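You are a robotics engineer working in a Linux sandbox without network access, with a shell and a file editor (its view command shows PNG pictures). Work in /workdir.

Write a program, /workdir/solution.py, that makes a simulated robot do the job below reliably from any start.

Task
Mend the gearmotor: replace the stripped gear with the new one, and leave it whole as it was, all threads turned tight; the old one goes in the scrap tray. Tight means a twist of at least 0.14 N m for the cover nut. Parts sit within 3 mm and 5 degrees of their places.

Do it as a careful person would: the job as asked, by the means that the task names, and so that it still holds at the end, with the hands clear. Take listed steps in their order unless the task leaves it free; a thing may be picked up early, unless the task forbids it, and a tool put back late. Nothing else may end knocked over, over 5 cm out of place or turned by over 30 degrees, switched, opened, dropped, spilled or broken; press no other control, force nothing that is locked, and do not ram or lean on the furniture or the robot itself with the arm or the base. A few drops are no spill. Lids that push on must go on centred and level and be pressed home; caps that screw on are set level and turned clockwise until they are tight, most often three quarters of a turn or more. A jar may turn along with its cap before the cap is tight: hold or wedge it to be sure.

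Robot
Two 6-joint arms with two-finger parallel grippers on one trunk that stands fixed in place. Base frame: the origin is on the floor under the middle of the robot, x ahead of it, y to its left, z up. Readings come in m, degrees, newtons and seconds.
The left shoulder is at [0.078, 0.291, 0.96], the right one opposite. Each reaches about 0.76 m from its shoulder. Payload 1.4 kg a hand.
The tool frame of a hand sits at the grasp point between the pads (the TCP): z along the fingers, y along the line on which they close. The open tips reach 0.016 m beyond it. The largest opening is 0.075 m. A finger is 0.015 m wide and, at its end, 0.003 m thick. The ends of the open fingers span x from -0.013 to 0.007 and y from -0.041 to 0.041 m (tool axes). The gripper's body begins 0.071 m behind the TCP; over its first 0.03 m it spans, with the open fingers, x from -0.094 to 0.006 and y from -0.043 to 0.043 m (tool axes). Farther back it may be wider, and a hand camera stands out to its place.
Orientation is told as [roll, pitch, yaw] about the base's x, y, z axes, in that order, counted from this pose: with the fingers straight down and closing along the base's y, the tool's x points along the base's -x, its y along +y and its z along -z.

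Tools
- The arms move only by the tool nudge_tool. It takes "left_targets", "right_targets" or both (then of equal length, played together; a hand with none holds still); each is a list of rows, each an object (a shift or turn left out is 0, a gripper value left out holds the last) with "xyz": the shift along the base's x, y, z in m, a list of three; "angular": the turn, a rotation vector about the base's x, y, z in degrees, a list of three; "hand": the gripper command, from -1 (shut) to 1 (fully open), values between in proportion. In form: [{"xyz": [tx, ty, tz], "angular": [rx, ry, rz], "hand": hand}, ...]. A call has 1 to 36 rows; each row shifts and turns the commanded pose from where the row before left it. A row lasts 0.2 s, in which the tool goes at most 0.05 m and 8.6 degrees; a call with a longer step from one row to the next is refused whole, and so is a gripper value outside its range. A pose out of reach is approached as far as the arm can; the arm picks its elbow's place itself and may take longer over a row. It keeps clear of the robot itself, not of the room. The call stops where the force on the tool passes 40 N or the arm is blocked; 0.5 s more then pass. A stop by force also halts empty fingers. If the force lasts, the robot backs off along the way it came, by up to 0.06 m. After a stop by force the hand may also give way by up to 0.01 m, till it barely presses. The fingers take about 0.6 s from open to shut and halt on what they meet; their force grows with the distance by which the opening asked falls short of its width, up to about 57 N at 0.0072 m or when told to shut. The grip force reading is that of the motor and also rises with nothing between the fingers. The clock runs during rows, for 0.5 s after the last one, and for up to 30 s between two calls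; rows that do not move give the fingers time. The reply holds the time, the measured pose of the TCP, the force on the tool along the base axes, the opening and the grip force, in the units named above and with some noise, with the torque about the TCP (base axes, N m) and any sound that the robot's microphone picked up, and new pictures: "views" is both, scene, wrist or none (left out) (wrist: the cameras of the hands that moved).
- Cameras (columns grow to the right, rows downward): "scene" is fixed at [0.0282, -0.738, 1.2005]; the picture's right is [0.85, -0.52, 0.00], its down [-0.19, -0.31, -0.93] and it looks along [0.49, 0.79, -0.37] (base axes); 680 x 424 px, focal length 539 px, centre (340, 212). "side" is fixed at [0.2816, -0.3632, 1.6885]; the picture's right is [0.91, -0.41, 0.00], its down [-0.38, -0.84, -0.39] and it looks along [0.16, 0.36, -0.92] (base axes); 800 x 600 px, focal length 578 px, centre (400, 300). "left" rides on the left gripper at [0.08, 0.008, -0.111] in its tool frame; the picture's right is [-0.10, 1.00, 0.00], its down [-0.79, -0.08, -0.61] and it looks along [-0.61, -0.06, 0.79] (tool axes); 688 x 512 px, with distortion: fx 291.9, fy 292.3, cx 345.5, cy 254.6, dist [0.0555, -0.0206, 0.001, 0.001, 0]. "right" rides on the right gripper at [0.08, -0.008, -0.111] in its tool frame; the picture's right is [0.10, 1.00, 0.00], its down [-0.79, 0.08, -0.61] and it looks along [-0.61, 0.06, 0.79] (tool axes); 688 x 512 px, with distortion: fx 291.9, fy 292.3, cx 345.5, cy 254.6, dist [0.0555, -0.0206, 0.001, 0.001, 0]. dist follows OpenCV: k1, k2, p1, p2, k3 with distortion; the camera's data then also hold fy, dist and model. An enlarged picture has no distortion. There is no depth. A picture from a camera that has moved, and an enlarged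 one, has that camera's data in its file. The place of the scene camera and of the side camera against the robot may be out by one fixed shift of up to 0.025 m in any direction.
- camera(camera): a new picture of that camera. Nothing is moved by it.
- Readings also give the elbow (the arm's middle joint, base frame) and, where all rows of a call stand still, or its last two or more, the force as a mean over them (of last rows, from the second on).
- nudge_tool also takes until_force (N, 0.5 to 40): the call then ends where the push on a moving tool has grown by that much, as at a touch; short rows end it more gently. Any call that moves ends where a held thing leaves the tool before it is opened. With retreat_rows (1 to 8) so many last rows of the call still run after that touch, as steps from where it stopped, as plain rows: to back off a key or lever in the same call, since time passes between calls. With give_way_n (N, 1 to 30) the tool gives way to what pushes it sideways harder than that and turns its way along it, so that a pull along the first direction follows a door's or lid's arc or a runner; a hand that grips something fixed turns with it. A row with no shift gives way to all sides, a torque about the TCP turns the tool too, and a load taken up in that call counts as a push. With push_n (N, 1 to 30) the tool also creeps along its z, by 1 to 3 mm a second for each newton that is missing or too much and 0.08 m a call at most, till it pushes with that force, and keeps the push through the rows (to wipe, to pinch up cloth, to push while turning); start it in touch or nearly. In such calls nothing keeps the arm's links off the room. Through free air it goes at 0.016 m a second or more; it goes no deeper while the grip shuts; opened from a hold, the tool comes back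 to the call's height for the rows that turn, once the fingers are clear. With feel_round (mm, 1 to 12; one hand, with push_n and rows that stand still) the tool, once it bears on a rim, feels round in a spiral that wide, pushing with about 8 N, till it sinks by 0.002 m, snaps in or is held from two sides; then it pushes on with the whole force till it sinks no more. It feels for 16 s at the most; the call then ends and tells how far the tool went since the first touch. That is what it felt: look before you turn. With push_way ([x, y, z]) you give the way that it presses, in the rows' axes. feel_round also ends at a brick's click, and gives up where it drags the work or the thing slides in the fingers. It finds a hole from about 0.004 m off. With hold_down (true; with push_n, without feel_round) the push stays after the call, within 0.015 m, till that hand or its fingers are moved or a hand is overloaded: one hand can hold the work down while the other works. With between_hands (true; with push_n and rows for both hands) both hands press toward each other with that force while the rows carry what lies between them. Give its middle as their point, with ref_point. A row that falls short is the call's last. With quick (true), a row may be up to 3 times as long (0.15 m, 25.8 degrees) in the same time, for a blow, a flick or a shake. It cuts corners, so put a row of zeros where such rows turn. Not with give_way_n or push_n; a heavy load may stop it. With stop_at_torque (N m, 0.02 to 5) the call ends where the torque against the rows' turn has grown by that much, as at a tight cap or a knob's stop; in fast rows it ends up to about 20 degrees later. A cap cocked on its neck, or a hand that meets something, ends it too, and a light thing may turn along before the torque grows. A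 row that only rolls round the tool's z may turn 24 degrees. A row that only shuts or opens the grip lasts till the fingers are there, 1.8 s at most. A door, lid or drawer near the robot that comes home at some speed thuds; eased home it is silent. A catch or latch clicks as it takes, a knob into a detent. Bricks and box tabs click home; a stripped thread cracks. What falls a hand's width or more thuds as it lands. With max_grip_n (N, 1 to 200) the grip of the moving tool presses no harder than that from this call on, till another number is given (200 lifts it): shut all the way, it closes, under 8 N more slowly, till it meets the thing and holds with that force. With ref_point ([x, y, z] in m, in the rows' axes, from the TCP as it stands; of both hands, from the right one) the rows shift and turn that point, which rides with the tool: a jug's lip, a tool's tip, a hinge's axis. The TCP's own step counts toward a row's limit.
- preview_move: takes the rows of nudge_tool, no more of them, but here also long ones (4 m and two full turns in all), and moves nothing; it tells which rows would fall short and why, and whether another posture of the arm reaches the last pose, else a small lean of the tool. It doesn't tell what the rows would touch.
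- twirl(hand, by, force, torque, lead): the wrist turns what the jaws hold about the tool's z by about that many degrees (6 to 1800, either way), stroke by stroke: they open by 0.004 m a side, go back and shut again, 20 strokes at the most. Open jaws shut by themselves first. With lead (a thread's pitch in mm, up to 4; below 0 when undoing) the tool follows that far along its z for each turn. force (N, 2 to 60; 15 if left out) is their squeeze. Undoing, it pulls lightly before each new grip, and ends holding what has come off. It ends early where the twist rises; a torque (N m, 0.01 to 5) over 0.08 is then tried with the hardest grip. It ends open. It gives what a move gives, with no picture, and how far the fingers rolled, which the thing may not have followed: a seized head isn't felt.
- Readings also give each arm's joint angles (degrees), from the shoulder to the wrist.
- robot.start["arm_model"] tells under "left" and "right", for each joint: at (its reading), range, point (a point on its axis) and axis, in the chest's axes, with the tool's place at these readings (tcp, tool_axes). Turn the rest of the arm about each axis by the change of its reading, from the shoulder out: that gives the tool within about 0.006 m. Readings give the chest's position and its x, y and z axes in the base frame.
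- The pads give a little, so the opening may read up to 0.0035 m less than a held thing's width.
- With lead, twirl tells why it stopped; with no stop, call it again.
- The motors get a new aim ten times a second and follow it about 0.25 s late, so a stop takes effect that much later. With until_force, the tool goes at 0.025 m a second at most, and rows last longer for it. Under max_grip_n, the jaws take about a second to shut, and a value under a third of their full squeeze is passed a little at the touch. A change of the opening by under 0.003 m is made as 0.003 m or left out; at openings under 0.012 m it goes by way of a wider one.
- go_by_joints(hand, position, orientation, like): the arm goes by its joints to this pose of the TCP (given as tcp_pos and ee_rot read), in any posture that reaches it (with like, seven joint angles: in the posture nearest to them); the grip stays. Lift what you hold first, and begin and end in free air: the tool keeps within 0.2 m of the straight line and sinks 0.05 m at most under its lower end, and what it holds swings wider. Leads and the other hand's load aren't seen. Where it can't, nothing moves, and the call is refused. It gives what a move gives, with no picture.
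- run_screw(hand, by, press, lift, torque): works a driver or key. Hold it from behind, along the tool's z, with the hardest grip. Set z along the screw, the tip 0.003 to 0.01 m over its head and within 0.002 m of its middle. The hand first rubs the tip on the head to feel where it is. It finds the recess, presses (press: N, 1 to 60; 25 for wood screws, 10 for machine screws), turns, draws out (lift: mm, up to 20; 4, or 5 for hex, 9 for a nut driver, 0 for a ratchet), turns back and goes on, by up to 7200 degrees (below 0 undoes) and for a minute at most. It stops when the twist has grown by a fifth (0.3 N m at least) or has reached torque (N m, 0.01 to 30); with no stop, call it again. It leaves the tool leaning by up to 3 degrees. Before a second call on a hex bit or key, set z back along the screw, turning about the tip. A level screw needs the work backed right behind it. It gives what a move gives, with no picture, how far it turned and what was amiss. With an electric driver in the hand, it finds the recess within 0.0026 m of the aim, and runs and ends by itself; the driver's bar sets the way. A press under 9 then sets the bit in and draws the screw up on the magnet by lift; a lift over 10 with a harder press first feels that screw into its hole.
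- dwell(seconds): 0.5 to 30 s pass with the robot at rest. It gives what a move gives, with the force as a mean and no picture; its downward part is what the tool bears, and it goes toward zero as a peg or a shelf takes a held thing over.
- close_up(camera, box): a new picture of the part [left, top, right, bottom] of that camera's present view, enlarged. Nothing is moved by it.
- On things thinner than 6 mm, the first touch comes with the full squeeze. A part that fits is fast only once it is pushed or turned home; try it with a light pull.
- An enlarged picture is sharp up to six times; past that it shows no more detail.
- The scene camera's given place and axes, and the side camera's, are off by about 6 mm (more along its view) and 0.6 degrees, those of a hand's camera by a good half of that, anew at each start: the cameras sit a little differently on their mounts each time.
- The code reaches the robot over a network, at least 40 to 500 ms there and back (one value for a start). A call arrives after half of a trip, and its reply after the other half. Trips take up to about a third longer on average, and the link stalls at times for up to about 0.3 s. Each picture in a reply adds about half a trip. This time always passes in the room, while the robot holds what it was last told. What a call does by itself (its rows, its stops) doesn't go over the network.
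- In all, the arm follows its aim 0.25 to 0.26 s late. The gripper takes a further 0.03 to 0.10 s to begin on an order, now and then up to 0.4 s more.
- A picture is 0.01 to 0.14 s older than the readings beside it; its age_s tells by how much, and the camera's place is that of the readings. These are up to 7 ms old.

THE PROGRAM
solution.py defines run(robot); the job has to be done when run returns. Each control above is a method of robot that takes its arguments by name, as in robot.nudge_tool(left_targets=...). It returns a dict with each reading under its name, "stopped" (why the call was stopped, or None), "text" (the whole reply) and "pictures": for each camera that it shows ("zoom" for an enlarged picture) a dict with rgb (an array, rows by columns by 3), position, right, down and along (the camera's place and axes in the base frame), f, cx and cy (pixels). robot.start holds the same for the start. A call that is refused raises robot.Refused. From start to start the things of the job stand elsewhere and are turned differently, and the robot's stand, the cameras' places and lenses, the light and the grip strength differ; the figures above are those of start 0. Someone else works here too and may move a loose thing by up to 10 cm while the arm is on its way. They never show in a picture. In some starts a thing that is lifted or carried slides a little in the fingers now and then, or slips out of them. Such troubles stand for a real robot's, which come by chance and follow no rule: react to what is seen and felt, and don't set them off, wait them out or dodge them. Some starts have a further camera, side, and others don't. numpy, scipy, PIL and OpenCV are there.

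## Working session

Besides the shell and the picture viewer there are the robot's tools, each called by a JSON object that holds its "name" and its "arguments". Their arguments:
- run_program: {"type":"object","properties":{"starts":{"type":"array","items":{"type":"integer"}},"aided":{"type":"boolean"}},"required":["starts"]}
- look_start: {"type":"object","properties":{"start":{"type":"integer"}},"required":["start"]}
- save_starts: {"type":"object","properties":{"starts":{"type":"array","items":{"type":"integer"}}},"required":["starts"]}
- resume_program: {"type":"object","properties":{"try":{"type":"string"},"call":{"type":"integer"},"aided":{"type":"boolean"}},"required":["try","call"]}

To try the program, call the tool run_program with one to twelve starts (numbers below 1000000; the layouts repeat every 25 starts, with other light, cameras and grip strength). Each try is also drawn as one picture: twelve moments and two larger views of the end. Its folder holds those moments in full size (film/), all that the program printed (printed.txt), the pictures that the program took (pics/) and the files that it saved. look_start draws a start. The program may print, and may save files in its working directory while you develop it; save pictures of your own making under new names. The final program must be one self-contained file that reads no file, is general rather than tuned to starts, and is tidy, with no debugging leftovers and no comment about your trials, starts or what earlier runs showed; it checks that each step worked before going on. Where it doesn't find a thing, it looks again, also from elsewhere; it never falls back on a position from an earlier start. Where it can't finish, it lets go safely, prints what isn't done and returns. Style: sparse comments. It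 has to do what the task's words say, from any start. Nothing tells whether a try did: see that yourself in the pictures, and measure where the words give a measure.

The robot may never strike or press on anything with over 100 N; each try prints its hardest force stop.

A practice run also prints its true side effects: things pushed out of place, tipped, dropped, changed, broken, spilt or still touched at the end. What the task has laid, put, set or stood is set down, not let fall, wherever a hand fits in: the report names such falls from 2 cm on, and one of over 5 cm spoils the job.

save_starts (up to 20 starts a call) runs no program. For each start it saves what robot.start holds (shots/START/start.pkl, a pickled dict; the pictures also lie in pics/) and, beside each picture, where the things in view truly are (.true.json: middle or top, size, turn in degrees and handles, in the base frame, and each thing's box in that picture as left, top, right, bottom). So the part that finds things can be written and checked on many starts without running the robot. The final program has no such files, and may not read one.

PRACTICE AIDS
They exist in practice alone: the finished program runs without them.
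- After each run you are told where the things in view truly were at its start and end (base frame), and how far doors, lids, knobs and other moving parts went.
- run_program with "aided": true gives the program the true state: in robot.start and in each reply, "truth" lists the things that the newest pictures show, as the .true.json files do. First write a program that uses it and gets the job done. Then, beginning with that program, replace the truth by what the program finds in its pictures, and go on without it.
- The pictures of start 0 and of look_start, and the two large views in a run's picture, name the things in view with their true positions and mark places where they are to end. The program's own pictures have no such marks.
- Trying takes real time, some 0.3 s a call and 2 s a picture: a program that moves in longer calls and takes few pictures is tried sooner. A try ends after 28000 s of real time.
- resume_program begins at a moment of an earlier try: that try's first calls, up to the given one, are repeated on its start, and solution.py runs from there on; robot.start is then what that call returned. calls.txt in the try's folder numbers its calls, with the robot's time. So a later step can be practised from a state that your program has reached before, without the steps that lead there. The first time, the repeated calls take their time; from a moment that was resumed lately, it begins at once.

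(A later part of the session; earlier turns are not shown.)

```bash
cd /workdir; grep -v '   fix' runs/015_start6/printed.txt | cut -c1-230 | head -170
```

```text
   choose output gear l0:1.35 l10:1.95 l20:1.90 l30:1.85 l40:1.80
   sight output gear met 0.77 colour 0.93 d [ 2.89 -2.95  0.55 -0.42 -0.12 -0.  ]
   sight output gear met 0.74 colour 0.97 d [-0.72  0.63  0.87  0.28 -0.08 -0.  ]
  581.9 l at output gear [  47.93 -144.14   22.03] w 17.1 F [-0.9  0.4  1. ] T [ 0.   -0.01  0.01] 
  583.3 l gripped [  48.27 -144.34   21.88] w 4.8 F [-0.8 -0.1  1.2] T [ 0.   -0.02 -0.02] 
   sight output gear met 0.56 colour 0.91 d [ 1.18 -0.88 -0.78  0.56  0.25 -0.  ]
  594.8 l pushed -10.5 [51.55  1.33 79.49] w 4.8 F [-0.3 -1.1  0.1] T [ 0.02 -0.02  0.02] 
  596.1 l home -1.6 [51.47  1.39 79.42] w 4.8 F [-0.3 -0.1 -0.3] T [ 0.02 -0.03  0.  ] 
   sight output gear met 0.62 colour 0.99 d [ 0.45  2.83 -2.75 -0.95 -0.76  0.  ]
   choose cover l0:1.47 l0:1.65 l10:1.59 l10:1.37 l20:1.38 l20:1.01 l30:0.94
   sight cover met 0.91 colour 1.0 d [ 1.72  0.73  1.3  -0.19 -0.41 -0.21]
   sight cover met 0.86 colour 1.0 d [-0.13  0.41  0.26  0.26  0.06  0.06]
  613.0 l at cover [ -1.63 -85.34   9.54] w 19.8 F [-1.1 -0.4  0.1] T [ 0.    0.   -0.01] 
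  614.4 l gripped [ -1.66 -85.33   9.42] w 7.2 F [-1.   0.7 -0.3] T [-0.08 -0.01 -0.06] 
   sight cover met 0.81 colour 0.97 d [-0.56  0.21 -0.37  0.13  0.52  0.23]
  628.7 l pushed -10.3 [ -0.95  -0.58 107.14] w 7.2 F [ 0.2  0.3 -0.9] T [0.03 0.   0.02] 
  630.4 l studs -9.7 [-1.61 -0.76 97.33] w 7.2 F [ 1.4 -0.1 -1. ] T [0.   0.   0.03] 
  632.0 l home 2.7 [-0.67 -0.61 95.94] w 7.2 F [1.5 0.9 6.8] T [0.23 0.05 0.05] 
   sight cover met 0.79 colour 1.0 d [ 0.98 -0.73  2.64  0.45 -0.17 -0.  ]
plan left 0.0 -112.07775407795964 117.92224592204036
   sight first nut met 0.87 colour 0.93 d [ 2.19  0.18  1.07  0.    0.31 -0.  ]
   sight first nut met 0.91 colour 0.87 d [ 1.13 -0.24  0.63 -0.12 -0.12 -0.  ]
  647.9 l at first nut [-167.02  -46.96    6.03] w 31.2 F [1.5 0.2 0.9] T [ 0.02  0.03 -0.01] 
  649.4 l gripped [-167.11  -46.7     6.43] w 18.6 F [1.7 0.5 0.1] T [ 0.02  0.03 -0.02] 
   sight first nut met 0.64 colour 0.96 d [ 1.18 -0.28 -1.04  0.38  0.12  0.  ]
  660.9 l pushed [-97.76   0.05 104.58] w 18.6 F [-0.3 -0.3  2.9] T [-0.03  0.14  0.03] 
  662.4 l   wiggle [4. 0. 0.] [-97.5    0.07 104.56] w 18.6 F [-3.  -1.1  1.2] T [ 0.01 -0.05  0.03] 
  663.9 l   wiggle [-4. -0. -0.] [-98.08   0.05 104.71] w 18.6 F [2.7 0.7 1.1] T [-0.13  0.38 -0.02] 
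  665.4 l   wiggle [0. 4. 0.] [-98.49  -0.18 104.48] w 18.6 F [-1.8  0.1 -0.3] T [-0.01 -0.06  0.07] 
  666.9 l   wiggle [-0. -4. -0.] [-95.76   0.2  104.08] w 18.6 F [-2.2  1.   1.3] T [-0.07  0.   -0.05] 
  668.3 l   wiggle [0. 0. 0.] [-98.21   0.19 104.29] w 18.6 F [ 0.1 -1.1  1.3] T [-0.01  0.02  0.03] 
  670.2 l turned [-95.84   1.48 105.15] w 18.6 F [-1.2 -0.4  0.2] T [0.3  0.27 0.06] 
  672.1 l turned [-95.06   0.92 105.67] w 18.6 F [ 1.5 -0.6  3. ] T [ 0.   -0.04  0.03] 
  674.0 l turned [-95.78  -1.2  104.43] w 18.6 F [-0.3 -1.   3.3] T [-0.13 -0.17 -0.01] 
  675.5 l pulled [-95.98  -2.18 104.92] w 18.6 F [-1.6 -0.7 -4.8] T [ 0.02 -0.11  0.01] 
  676.9 l back [-95.55  -1.51 104.53] w 18.6 F [ 0.7 -0.4  1.8] T [-0.05  0.    0.03] 
  684.5 l grip 8.1 [-97.65  -1.24 107.49] w 19.5 F [-0.5  0.9  0.8] T [-0.04 -0.05 -0.02] 
  687.7 l    stroke 0 rise 3.78 [-93.27  -1.92 107.99] w 19.2 F [ 1.9 -0.8  2. ] T [-0.04  0.04  0.05] 
  695.3 l grip 7.3 [-97.76  -1.07 106.99] w 19.5 F [0.7 0.7 0.8] T [ 0.   -0.05 -0.01] 
  698.5 l    stroke 1 rise 3.27 [-93.93  -1.7  106.99] w 19.5 F [ 1.5 -1.   1.3] T [-0.06  0.01  0.02] 
  706.3 l grip 7.5 [-97.39  -0.96 106.89] w 19.5 F [-1.2  0.  -0.9] T [-0.02  0.01 -0.03] 
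  709.7 l    stroke 2 rise 2.76 [-93.83  -1.96 106.68] w 19.2 F [-2.8 -1.8  1.5] T [ 0.02 -0.01  0.03] 
  717.2 l grip 7.4 [-97.84  -0.75 105.99] w 19.5 F [-0.1  1.1  0.4] T [0.   0.01 0.04] 
  720.7 l    stroke 3 rise 2.24 [-94.47  -1.26 105.99] w 19.5 F [ 0.8 -0.7  2.1] T [-0.05 -0.02  0.06] 
  727.9 l grip 10.6 [-97.23  -0.66 105.79] w 19.2 F [ 0.4 -0.3  0.1] T [-0.01 -0.05 -0.01] 
  731.2 l    stroke 4 rise 1.73 [-95.13  -0.98 106.  ] w 18.9 F [ 3.1 -0.3  0.3] T [-0.01  0.11  0.02] 
  738.4 l grip 12.4 [-98.35  -0.88 105.59] w 19.2 F [ 0.9 -1.3  0. ] T [ 0.    0.06 -0.03] 
  741.7 l    stroke 5 rise 1.22 [-94.33  -1.38 105.79] w 19.2 F [ 2.3 -1.6  2.5] T [0.1  0.08 0.02] 
  749.2 l grip 7.2 [-97.65  -0.99 106.39] w 19.5 F [-0.3 -0.6 -0.8] T [-0.01  0.    0.  ] 
  750.5 l    stroke 6 rise 1.14 [-98.78   0.29 106.31] w 19.5 F [-3.4 -0.9  0.2] T [0.06 0.   0.02] 
  751.7 l    stroke 6 rise 1.05 [-97.01   2.51 106.77] w 19.5 F [-3.6 -2.  -0.2] T [0.03 0.07 0.05] 
  753.0 l    stroke 6 rise 0.97 [-95.71   3.58 107.54] w 19.5 F [ 0.5 -0.2  0.9] T [ 0.03 -0.02  0.04] 
  754.5 l    stroke 6 rise 0.88 [-93.16   3.04 107.72] w 19.5 F [ 5.4 -1.2  0. ] T [-0.01  0.05  0.  ] 
  755.8 l    stroke 6 rise 0.80 [-93.97   0.55 107.  ] w 19.2 F [ 1.6 -2.4  1.9] T [ 0.05 -0.03  0.06] 
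  757.0 l    stroke 6 rise 0.71 [-94.95  -1.23 106.28] w 19.2 F [2.9 0.1 2.8] T [-0.05  0.    0.02] 
  764.2 l grip 12.2 [-97.61  -0.39 104.69] w 19.2 F [ 0.9 -0.1  1. ] T [-0.01  0.    0.03] 
  765.7 l    stroke 7 rise 0.63 [-97.43   0.84 104.71] w 19.2 F [-4.9 -1.   0.4] T [ 0.02 -0.07  0.01] 
  767.0 l    stroke 7 rise 0.54 [-96.47   1.51 104.92] w 19.2 F [-3.6 -1.6 -0.1] T [0.06 0.02 0.05] 
  768.3 l    stroke 7 rise 0.46 [-95.1    2.54 105.8 ] w 19.2 F [ 2.5 -0.8  0. ] T [-0.07  0.01  0.05] 
  769.5 l    stroke 7 rise 0.37 [-94.84   1.94 105.78] w 19.2 F [ 1.8 -1.5  2. ] T [ 0.04 -0.07  0.  ] 
  770.9 l    stroke 7 rise 0.29 [-94.49   0.52 105.21] w 19.2 F [ 2.6 -1.6  2.3] T [ 0.03 -0.03  0.06] 
  772.2 l    stroke 7 rise 0.20 [-94.89  -0.98 104.68] w 19.2 F [ 1.3 -0.8  1.2] T [-0.06 -0.02  0.06] 
  779.1 l grip 11.0 [-98.04  -0.7  103.89] w 19.2 F [-0.2 -0.2 -0.3] T [-0.02 -0.05 -0.01] 
  780.5 l    stroke 8 rise 0.11 [-96.88   0.61 104.3 ] w 19.2 F [-1.7  0.3 -0.5] T [0.02 0.04 0.02] 
  781.9 l    stroke 8 rise 0.03 [-96.62   1.83 104.73] w 19.2 F [-2.8 -2.1  0.1] T [0.05 0.05 0.03] 
  783.1 l    stroke 8 rise -0.06 [-95.71   2.55 105.  ] w 19.2 F [-4.3 -1.2 -0.1] T [ 0.04 -0.01  0.08] 
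  784.9 l    stroke 8 rise -0.14 [-94.42   1.42 104.97] w 19.2 F [ 0.9 -0.7  0.8] T [0.01 0.   0.07] 
  786.2 l    stroke 8 rise -0.23 [-97.32  -0.93 104.65] w 19.8 F [3.7 0.8 1. ] T [-0.04  0.05  0.06] 
  787.5 l    stroke 8 rise -0.31 [-97.36   0.11 104.08] w 19.8 F [ 2.5 -0.6  1. ] T [-0.02 -0.03  0.04] 
  795.1 l grip 7.0 [-96.85  -0.52 103.89] w 19.2 F [0.6 0.6 0.2] T [-0.02 -0.01 -0.05] 
  796.4 l    stroke 9 rise -0.40 [-97.59   0.79 104.32] w 19.2 F [ 1.4 -1.2 -0.2] T [-0.01  0.04  0.13] 
  797.9 l    stroke 9 rise -0.48 [-98.05   5.   104.51] w 19.2 F [-4.2 -1.5  0. ] T [ 0.01 -0.01  0.06] 
   follow: ['time: 799.8', "left joints allow a turn about the tool's z of: [120.0, -120.0]", 'stopped in row 2 (left hand): the held thing left the tool; the commanded pose is now the measured one']
Traceback (most recent call last):
  File "/workdir/dev/exp10.py", line 37, in run
    arm.follow(h.arc(nut,hold,a,b,rise,THREAD),quick=True,rest=0); rise-=THREAD*(a-b)/360; h.st(arm,f'   stroke {k} rise {rise:.2f}')
    ~~~~~~~~~~^^^^^^^^^^^^^^^^^^^^^^^^^^^^^^^^^^^^^^^^^^^^^^^^^^^
  File "/workdir/dev/arm.py", line 131, in follow
    raise Trouble(self.reply['stopped'] or f'the {self.side} arm fell short')
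arm.Trouble: stopped in row 2 (left hand): the held thing left the tool; the commanded pose is now the measured one
```

```bash
cd /workdir; ls; ls dev dev/old dev/old/v2; wc -l dev/*.py; cat dev/geo.py
```

```text
dev
pics
runs
shots
solution.py
start0
dev:
__pycache__
arm.py
ba0.py
cal1.py
cal2.py
cal4.py
cal5.py
cal6.py
cal_f.py
cal_f2.py
cal_f3.py
dbg.py
exp1.py
exp10.py
exp2.py
exp3.py
exp4.py
exp5.py
exp6.py
exp7.py
exp8.py
exp9.py
geo.py
hands.py
job.py
kin.py
mont.py
old
parts.py
refine.py
scene.py
t_cal.py
t_f.py
t_find.py
t_find2.py
t_fric.py
t_held.py
t_kin.py
t_look.py
t_ov.py
t_plan.py
t_s.py
t_s2.py
t_s3.py
t_sag.py
t_sag2.py
t_sh.py
t_sight.py
t_sight2.py
t_step.py
t_step2.py
t_step3.py
t_step4.py
use.sh

dev/old:
arm.py
geo.py
parts.py
v2

dev/old/v2:
arm.py
ba0.py
cal1.py
cal2.py
cal4.py
cal5.py
cal_f.py
cal_f2.py
cal_f3.py
dbg.py
exp1.py
exp2.py
exp3.py
exp4.py
exp5.py
exp6.py
geo.py
job.py
job_v2.py
kin.py
mont.py
parts.py
refine.py
scene.py
t_cal.py
t_f.py
t_find.py
t_fric.py
t_held.py
t_kin.py
t_look.py
t_plan.py
t_s.py
t_s2.py
t_s3.py
t_sag.py
t_sag2.py
   212 dev/arm.py
    34 dev/ba0.py
    49 dev/cal1.py
    16 dev/cal2.py
    15 dev/cal4.py
    29 dev/cal5.py
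    21 dev/cal6.py
    49 dev/cal_f.py
    41 dev/cal_f2.py
    40 dev/cal_f3.py
    25 dev/dbg.py
    37 dev/exp1.py
    53 dev/exp10.py
    29 dev/exp2.py
    18 dev/exp3.py
    23 dev/exp4.py
    31 dev/exp5.py
    33 dev/exp6.py
    74 dev/exp7.py
    26 dev/exp8.py
    19 dev/exp9.py
   368 dev/geo.py
   198 dev/hands.py
    85 dev/job.py
    54 dev/kin.py
    16 dev/mont.py
    93 dev/parts.py
    36 dev/refine.py
   177 dev/scene.py
    14 dev/t_cal.py
    10 dev/t_f.py
    33 dev/t_find.py
    22 dev/t_find2.py
    12 dev/t_fric.py
    24 dev/t_held.py
    24 dev/t_kin.py
     8 dev/t_look.py
    19 dev/t_ov.py
    21 dev/t_plan.py
     8 dev/t_s.py
    20 dev/t_s2.py
    13 dev/t_s3.py
    12 dev/t_sag.py
    15 dev/t_sag2.py
    16 dev/t_sh.py
    24 dev/t_sight.py
    26 dev/t_sight2.py
     7 dev/t_step.py
    16 dev/t_step2.py
    12 dev/t_step3.py
    15 dev/t_step4.py
  2272 total
"""Mend the gearmotor. Lengths are in mm and angles in degrees unless they go to the robot."""
import itertools

import cv2
import numpy as np
from scipy.ndimage import gaussian_filter1d
from scipy.optimize import least_squares
from scipy.spatial import ConvexHull
from scipy.spatial.transform import Rotation

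# ---------------------------------------------------------------- geometry

X, Y, Z = np.eye(3)
DOWN = np.diag([-1.0, 1.0, -1.0])
norm = np.linalg.norm


def unit(v):
    return v / np.maximum(norm(v, axis=-1, keepdims=True), 1e-12)


def rot(vector):
    return cv2.Rodrigues(np.radians(np.asarray(vector, float)))[0]


def turn_of(R):
    return Rotation.from_matrix(R).as_rotvec(degrees=True)


def pose(p=(0, 0, 0), R=np.eye(3)):
    T = np.eye(4)
    T[:3, :3], T[:3, 3] = R, p
    return T


def inv(T):
    return pose(-T[:3, :3].T @ T[:3, 3], T[:3, :3].T)


def apply(T, points):
    return np.asarray(points, float) @ T[:3, :3].T + T[:3, 3]


def shifted(T, by):
    return pose(T[:3, 3] + by, T[:3, :3])


def twist(d):
    return pose(d[:3], rot(d[3:]))


def untwist(T):
    return np.r_[T[:3, 3], turn_of(T[:3, :3])]


def pose_spread(spread, pivot):
    """The covariance of a twist about the origin, given that of a twist about a pivot."""
    move = np.eye(6)
    move[:3, 3:] = np.radians(np.cross(np.eye(3), pivot))
    return move @ spread @ move.T


def angle_between(a, b):
    return np.degrees(np.arccos(np.clip(unit(a) @ unit(b), -1, 1)))


def swing(a, b):
    """The shortest rotation that takes direction a to direction b."""
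    axis = np.cross(a, b)
    if norm(axis) < 1e-9:
        axis = np.cross(a, X if abs(a[0]) < 0.9 else Y)
    return rot(unit(axis) * angle_between(a, b))


def on_level(eye, rays, height):
    """Where rays of a camera meet a level plane."""
    rays = rays @ eye[:3, :3].T
    return eye[:3, 3] + rays * (height - eye[2, 3]) / np.minimum(rays[..., 2:], -0.05)


def yaw_of(direction):
    return np.degrees(np.arctan2(direction[1], direction[0]))


def wrap(angle):
    return (angle + 180) % 360 - 180


class Hull:
    """A convex solid. Creases are tracked only where it is marked as sharp."""

    def __init__(self, points, stuff, sharp=False, tracked=True):
        self.points, self.stuff, self.sharp, self.tracked = np.array(points, float), stuff, sharp, tracked
        hull = ConvexHull(self.points)
        self.planes, face = np.unique(hull.equations.round(5) + 0.0, axis=0, return_inverse=True)
        face = face.ravel()
        self.edges = np.array([(*np.delete(hull.simplices[i], k), face[i], face[j])
                               for i, near in enumerate(hull.neighbors) for k, j in enumerate(near) if face[i] < face[j]])
        self.centre = (self.points.min(0) + self.points.max(0)) / 2
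        self.reach = norm(self.points - self.centre, axis=1).max()

    def distance(self, points):
        return (points @ self.planes[:, :3].T + self.planes[:, 3]).max(-1)

    def hit(self, eye, rays):
        rate = rays @ self.planes[:, :3].T
        t = -(self.planes[:, :3] @ eye + self.planes[:, 3]) / np.where(np.abs(rate) < 1e-12, 1e-12, rate)
        enter = np.where(rate < 0, t, -np.inf).max(1)
        leave = np.where(rate >= 0, t, np.inf).min(1)
        return np.where((enter < leave) & (enter > 0), enter, np.inf)

    def rim(self):
        ends = self.points[self.edges[:, :2]]
        return np.vstack([self.points] + [line_samples(a, b, 4.0)[0] for a, b in ends])

    def outline(self, eye, step):
        facing = self.planes[:, :3] @ eye + self.planes[:, 3] > 0
        for a, b, f, g in self.edges:
            if facing[f] != facing[g] or (self.sharp and facing[f]):
                yield line_samples(self.points[a], self.points[b], step) + (facing[f] == facing[g],)


class Round:
    """An upright cylinder."""

    def __init__(self, u, v, radius, low, high, stuff, tracked=True, samples=10):
        self.xy, self.radius, self.low, self.high = np.array([u, v], float), radius, low, high
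        self.stuff, self.tracked, self.samples = stuff, tracked, samples
        self.centre = np.array([u, v, (low + high) / 2])
        self.reach = np.hypot(radius, (high - low) / 2)

    def distance(self, points):
        out = norm(points[..., :2] - self.xy, axis=-1) - self.radius
        up = np.maximum(self.low - points[..., 2], points[..., 2] - self.high)
        return np.minimum(np.maximum(out, up), 0) + np.hypot(np.maximum(out, 0), np.maximum(up, 0))

    def hit(self, eye, rays):
        o = eye[:2] - self.xy
        a, b = (rays[:, :2] ** 2).sum(1) + 1e-12, rays[:, :2] @ o
        square = b * b - a * (o @ o - self.radius ** 2)
        root = np.sqrt(np.maximum(square, 0))
        caps = (np.array([[self.low], [self.high]]) - eye[2]) / np.where(np.abs(rays[:, 2]) < 1e-12, 1e-12, rays[:, 2])
        enter, leave = np.maximum((-b - root) / a, caps.min(0)), np.minimum((-b + root) / a, caps.max(0))
        return np.where((square > 0) & (enter < leave) & (enter > 0), enter, np.inf)

    def rim(self):
        a = np.linspace(0, 2 * np.pi, int(2 * self.radius) + 4, endpoint=False)
        return np.c_[self.xy + self.radius * np.c_[np.cos(a), np.sin(a)], np.full(len(a), self.high)]

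    def outline(self, eye, step):
        o = eye[:2] - self.xy
        count = max(self.samples, int(2 * np.pi * self.radius / step))
        a = (np.arange(count) + 0.5) * 2 * np.pi / count
        out = np.c_[np.cos(a), np.sin(a)]
        side = out @ o > self.radius
        for z, cap in ((self.high, eye[2] > self.high), (self.low, eye[2] < self.low)):
            ring = np.c_[self.xy + self.radius * out, np.full(count, z)]
            along = np.c_[-out[:, 1], out[:, 0], np.zeros(count)]
            yield ring[side != cap], along[side != cap], False
            if cap:
                yield ring[side], along[side], True
        if norm(o) > self.radius:
            for sign in (-1, 1):
                a = np.arctan2(o[1], o[0]) + sign * np.arccos(self.radius / norm(o))
                xy = self.xy + self.radius * np.array([np.cos(a), np.sin(a)])
                yield line_samples(np.r_[xy, self.low], np.r_[xy, self.high], step) + (False,)


def line_samples(a, b, step):
    count = int(norm(b - a) / step)
    share = (np.arange(count)[:, None] + 0.5) / max(count, 1)
    return a + share * (b - a), np.tile(unit(b - a), (count, 1))


def block(us, vs, zs, stuff, chamfer=0.0, tracked=True):
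    corners = np.array(list(itertools.product(us, vs, zs)), float)
    inward = np.sign(corners.mean(0) - corners)
    if chamfer:
        corners = np.vstack([corners + chamfer * inward * (1 - axis) for axis in np.eye(3)])
    return Hull(corners, stuff, sharp=not chamfer, tracked=tracked)


def cast(bodies, eye, rays):
    """Distance to, and stuff of, the first solid that each unit ray meets. A body is (solids, pose)."""
    depth, stuff = np.full(len(rays), np.inf), np.full(len(rays), MAT)
    for solids, T in bodies:
        o, d = apply(inv(T), eye), rays @ T[:3, :3]
        for solid in solids:
            to = solid.centre - o
            near = np.flatnonzero(to @ to - (d @ to) ** 2 < solid.reach ** 2)
            if len(near):
                t = solid.hit(o, d[near])
                first = t < depth[near]
                depth[near[first]], stuff[near[first]] = t[first], solid.stuff
    return depth, stuff


# ---------------------------------------------------------------- pictures

MAT, STEEL, BLUE, BRASS, BLACK, BROWN, WHITE, RED, SHADE, HIDDEN = range(10)
# Red-green and blue-yellow chroma and darkness of each stuff.
LOOKS = np.array([[-0.26, 0.0, 0], [-0.01, 0.0, 0], [-0.18, 0.40, 0], [0.06, -0.32, 0], [0.0, 0.0, 0.25],
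                  [0.13, -0.20, 0], [0.0, -0.02, 0], [0.70, -0.35, 0], [np.nan, np.nan, 0.15], [0.0, 0.0, 0.25]])
MAT_COLOUR = np.array([47.0, 100.0, 77.0])
# The range of those three measures on the loose parts.
RANGES = {STEEL: [(-0.08, 0.05), (-0.07, 0.08), (-2, -0.84)], WHITE: [(-0.07, 0.05), (-0.09, 0.06), (-2, -1.02)],
          BLACK: [(-0.10, 0.06), (-0.08, 0.10), (-0.92, 0)], BLUE: [(-0.35, 0.0), (0.18, 1), (-2, 0)],
          BRASS: [(-0.08, 0.22), (-1, -0.15), (-2, 0)], BROWN: [(0.03, 0.26), (-0.35, -0.10), (-2, 0)],
          RED: [(0.35, 2), (-1, 0), (-2, 0)]}


class View:
    """A picture without distortion, with its camera's pose as the robot reads it."""

    def __init__(self, picture, gain=1.0):
        self.rgb = np.ascontiguousarray(picture['rgb'])
        self.f, self.c = float(picture['f']), np.array([picture['cx'], picture['cy']], float) - 0.5
        self.size = np.array(self.rgb.shape[1::-1])
        if picture.get('dist') is not None:
            K = np.array([[self.f, 0, self.c[0]], [0, picture['fy'], self.c[1]], [0, 0, 1]])
            self.f *= 1.045
            flat = np.array([[self.f, 0, self.c[0]], [0, self.f, self.c[1]], [0, 0, 1]])
            self.rgb = cv2.undistort(self.rgb, K, np.array(picture['dist'], float), None, flat)
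        axes = np.array([picture['right'], picture['down'], picture['along']], float).T
        self.T = pose(1000 * np.array(picture['position']), Rotation.from_matrix(axes).as_matrix())
        self.gain, self.image = gain, (self.rgb * gain).astype(np.float32)

    def balance(self):
        """Even out brightness and colour cast by the green mat, if enough of it shows."""
        mat = self.mat()
        if mat.mean() > 0.08:
            gain = MAT_COLOUR / np.median(self.image[mat], 0)
            self.gain, self.image = self.gain * gain, (self.image * gain).astype(np.float32)

    def mat(self):
        tint = looks(cv2.blur(self.image, (3, 3)))
        return (tint[..., 0] < -0.115) & (np.abs(tint[..., 1]) < 0.1)

    def likeness(self, stuff):
        """How well each pixel's colour suits a stuff (0..1)."""
        tint, (low, high) = looks(cv2.blur(self.image, (3, 3))), np.array(RANGES[stuff], np.float32).T
        return np.clip(0.7 + np.minimum(tint - low, high - tint).min(-1) / 0.04, 0, 1)

    def project(self, points):
        return self.f * points[..., :2] / np.maximum(points[..., 2:], 1.0) + self.c

    def rays(self, pixels):
        pixels = np.asarray(pixels, float)
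        return unit(np.concatenate([(pixels - self.c) / self.f, np.ones(pixels.shape[:-1] + (1,))], -1))

    def inside(self, pixels, margin=0):
        return ((pixels >= margin) & (pixels <= self.size - 1 - margin)).all(-1)

    def sample(self, pixels, image=None):
        pixels = pixels.astype(np.float32)
        return cv2.remap(self.image if image is None else image, pixels[..., 0], pixels[..., 1], cv2.INTER_LINEAR,
                         borderMode=cv2.BORDER_REPLICATE)


def looks(rgb):
    total = rgb.sum(-1) + 12
    r, g, b = np.moveaxis(rgb, -1, 0) / total
    return np.stack([r - g, b - (r + g) / 2, -0.17 * np.log(total)], -1)


class Edges:
    """The visible edges of a body in a view, with the picture's colours across each of them."""

    def __init__(self, view, solids, T, others, spacing, span, creases=True):
        eye = inv(T)[:3, 3]
        step = spacing * max(60.0, min(s.distance(eye) for s in solids)) / view.f
        pieces = [(p, d, np.full(len(p), crease)) for s in solids if s.tracked
                  for p, d, crease in s.outline(eye, step) if creases or not crease]
        points, along, crease = (np.concatenate(column) for column in zip(*pieces))
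        seen = apply(T, points)
        pixel = view.project(seen)
        tangent = unit(view.project(apply(T, points + 0.1 * along)) - pixel)
        normal = tangent[:, ::-1] * [1, -1]
        keep = np.flatnonzero(view.inside(pixel, 4) & (seen[:, 2] > 20))
        bodies = [(solids, T)] + others(T)
        aside = np.array([0, -1, 1, -3, 3])[:, None, None] * max(1.5, view.f / 400)
        depth, stuff = cast(bodies, np.zeros(3), view.rays(pixel[keep] + aside * normal[keep]).reshape(-1, 3))
        depth, stuff = depth.reshape(5, -1), stuff.reshape(5, -1)
        good = (depth[0] > norm(seen[keep], axis=1) - 0.5) & (stuff != HIDDEN).all(0)
        keep = keep[good]
        self.view, self.points, self.pixel, self.normal = view, points[keep], pixel[keep], normal[keep]
        self.sides, self.crease = stuff[1:3, good], crease[keep]
        self.offsets = np.arange(-span, span + 0.01, 0.5 if span < 10 else 1.0)
        self.colours = np.zeros((0, len(self.offsets), 3))
        if len(keep):
            across = self.pixel[:, None] + self.offsets[:, None] * self.normal[:, None]
            self.colours = np.mean([view.sample(across + k * tangent[keep, None]) for k in (-1.5, 0, 1.5)], 0)

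    def offset(self, T):
        return ((self.view.project(apply(T, self.points)) - self.pixel) * self.normal).sum(1)

    def rates(self, T):
        """Pixels across each edge per unit of a twist in the body's frame."""
        seen = apply(T, self.points)
        lean = (self.normal * seen[:, :2]).sum(1) / seen[:, 2]
        pull = (np.c_[self.normal, -lean] * self.view.f / seen[:, 2:]) @ T[:3, :3]
        return np.c_[pull, np.radians(np.cross(self.points, pull))]

    def strength(self):
        """How much each offset looks like the expected edge (0..1), and the place of the peak near it."""
        per_pixel = 1 / (self.offsets[1] - self.offsets[0])
        slope = norm(gaussian_filter1d(self.colours, 0.7 * per_pixel, axis=1, order=1, mode='nearest'), axis=2)
        left, right = np.roll(slope, 1, 1), np.roll(slope, -1, 1)
        peak = (slope > left) & (slope >= right)
        peak[:, [0, -1]] = False
        place = self.offsets + 0.5 * (right - left) / np.maximum(2 * slope - left - right, 1e-6) / per_pixel
        change = 3.6 * per_pixel * gaussian_filter1d(looks(self.colours), 1.3 * per_pixel, axis=1, order=1, mode='nearest')
        expected = np.nan_to_num(LOOKS[self.sides[1]] - LOOKS[self.sides[0]])
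        size = norm(expected, axis=1)
        match = np.einsum('ijk,ik->ij', change, expected) / np.maximum(size, 0.1)[:, None] ** 2
        contrast = np.clip(slope * per_pixel / (0.07 * self.colours.mean(2) + 3), 0, 1)
        typed = np.clip(1.6 * match, 0, 1) * np.sqrt(contrast)
        return peak * np.where(size[:, None] > 0.1, typed, 0.5 * contrast), np.where(peak, place, self.offsets)


def search(edges, T, spread, rng):
    """The twist within the spread (a covariance) that lays most edges onto edges in the picture."""
    strength, _ = edges.strength()
    rates, rows = edges.rates(T), np.arange(len(strength))
    root = np.linalg.cholesky(spread + 1e-9 * np.eye(6))
    rates = (rates @ root).astype(np.float32)
    best, width = np.zeros((1, 6)), 1.0
    reach = np.sqrt((rates ** 2).sum(1)).mean()
    for blur in np.geomspace(max(1.5, 0.35 * reach), 1.0, 6):
        score = np.log(0.15 + np.minimum(1, 2.5 * blur * gaussian_filter1d(strength, blur, axis=1, mode='constant')))
        tries = np.vstack([best, best[rng.integers(len(best), size=1200)] + width * rng.standard_normal((1200, 6))])
        column = np.clip(np.rint(tries.astype(np.float32) @ rates.T - edges.offsets[0]), 0, len(edges.offsets) - 1)
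        total = score[rows, column.astype(int)].mean(1) - 0.004 * (tries ** 2).sum(1)
        best, width = tries[np.argsort(-total)[:25]], min(0.6 * width, 1.2 * blur / reach)
    return root @ best[0]


def settle(edges, T, prior, spread, scales):
    """Refine the body's pose in the camera; returns it, its information and the share of edges that were met."""
    data = [(e, *e.strength()) for e in edges if len(e.points)]
    info, met = np.linalg.inv(spread + 1e-9 * np.eye(6)), 0.0
    for scale in scales:
        info = np.linalg.inv(spread + 1e-9 * np.eye(6))
        pull, hits = -info @ untwist(inv(prior) @ T), [np.zeros(1)]
        for e, strength, place in data:
            miss = place - e.offset(T)[:, None]
            vote = strength * np.exp(-0.5 * (miss / scale) ** 2)
            rows, best = np.arange(len(vote)), vote.argmax(1)
            e.miss, e.weight = miss[rows, best], vote[rows, best] / (0.1 + vote.sum(1))
            rates = e.rates(T)
            info = info + rates.T @ (rates * e.weight[:, None]) / 4
            pull = pull + rates.T @ (e.weight * e.miss) / 4
            hits.append(vote[rows, best] > 0.15)
        T, met = T @ twist(np.linalg.solve(info, pull)), np.concatenate(hits).mean()
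    return T, info, met


def track(views, solids, prior, spread, others=lambda T: [], rough=True):
    """Fit a body to views from one camera pose. Given its pose, others() lists the bodies round it."""
    T, view = prior, views[0]
    if rough:
        edges = Edges(view, solids, T, others, 9, 45, creases=False)
        if len(edges.points) < 12:
            return prior, np.linalg.inv(spread + 1e-9 * np.eye(6)), 0.0
        T = T @ twist(search(edges, T, spread, np.random.default_rng(0)))
        T, _, _ = settle([Edges(view, solids, T, others, 6, 9)], T, prior, spread, [3, 3, 2, 2, 1.5, 1.5])
    T, _, _ = settle([Edges(v, solids, T, others, 5, 7) for v in views], T, prior, spread, [2.5, 2, 1.5, 1.2, 1, 1])
    return settle([Edges(v, solids, T, others, 4, 4) for v in views], T, prior, spread, [1, 0.8, 0.8, 0.8])
```

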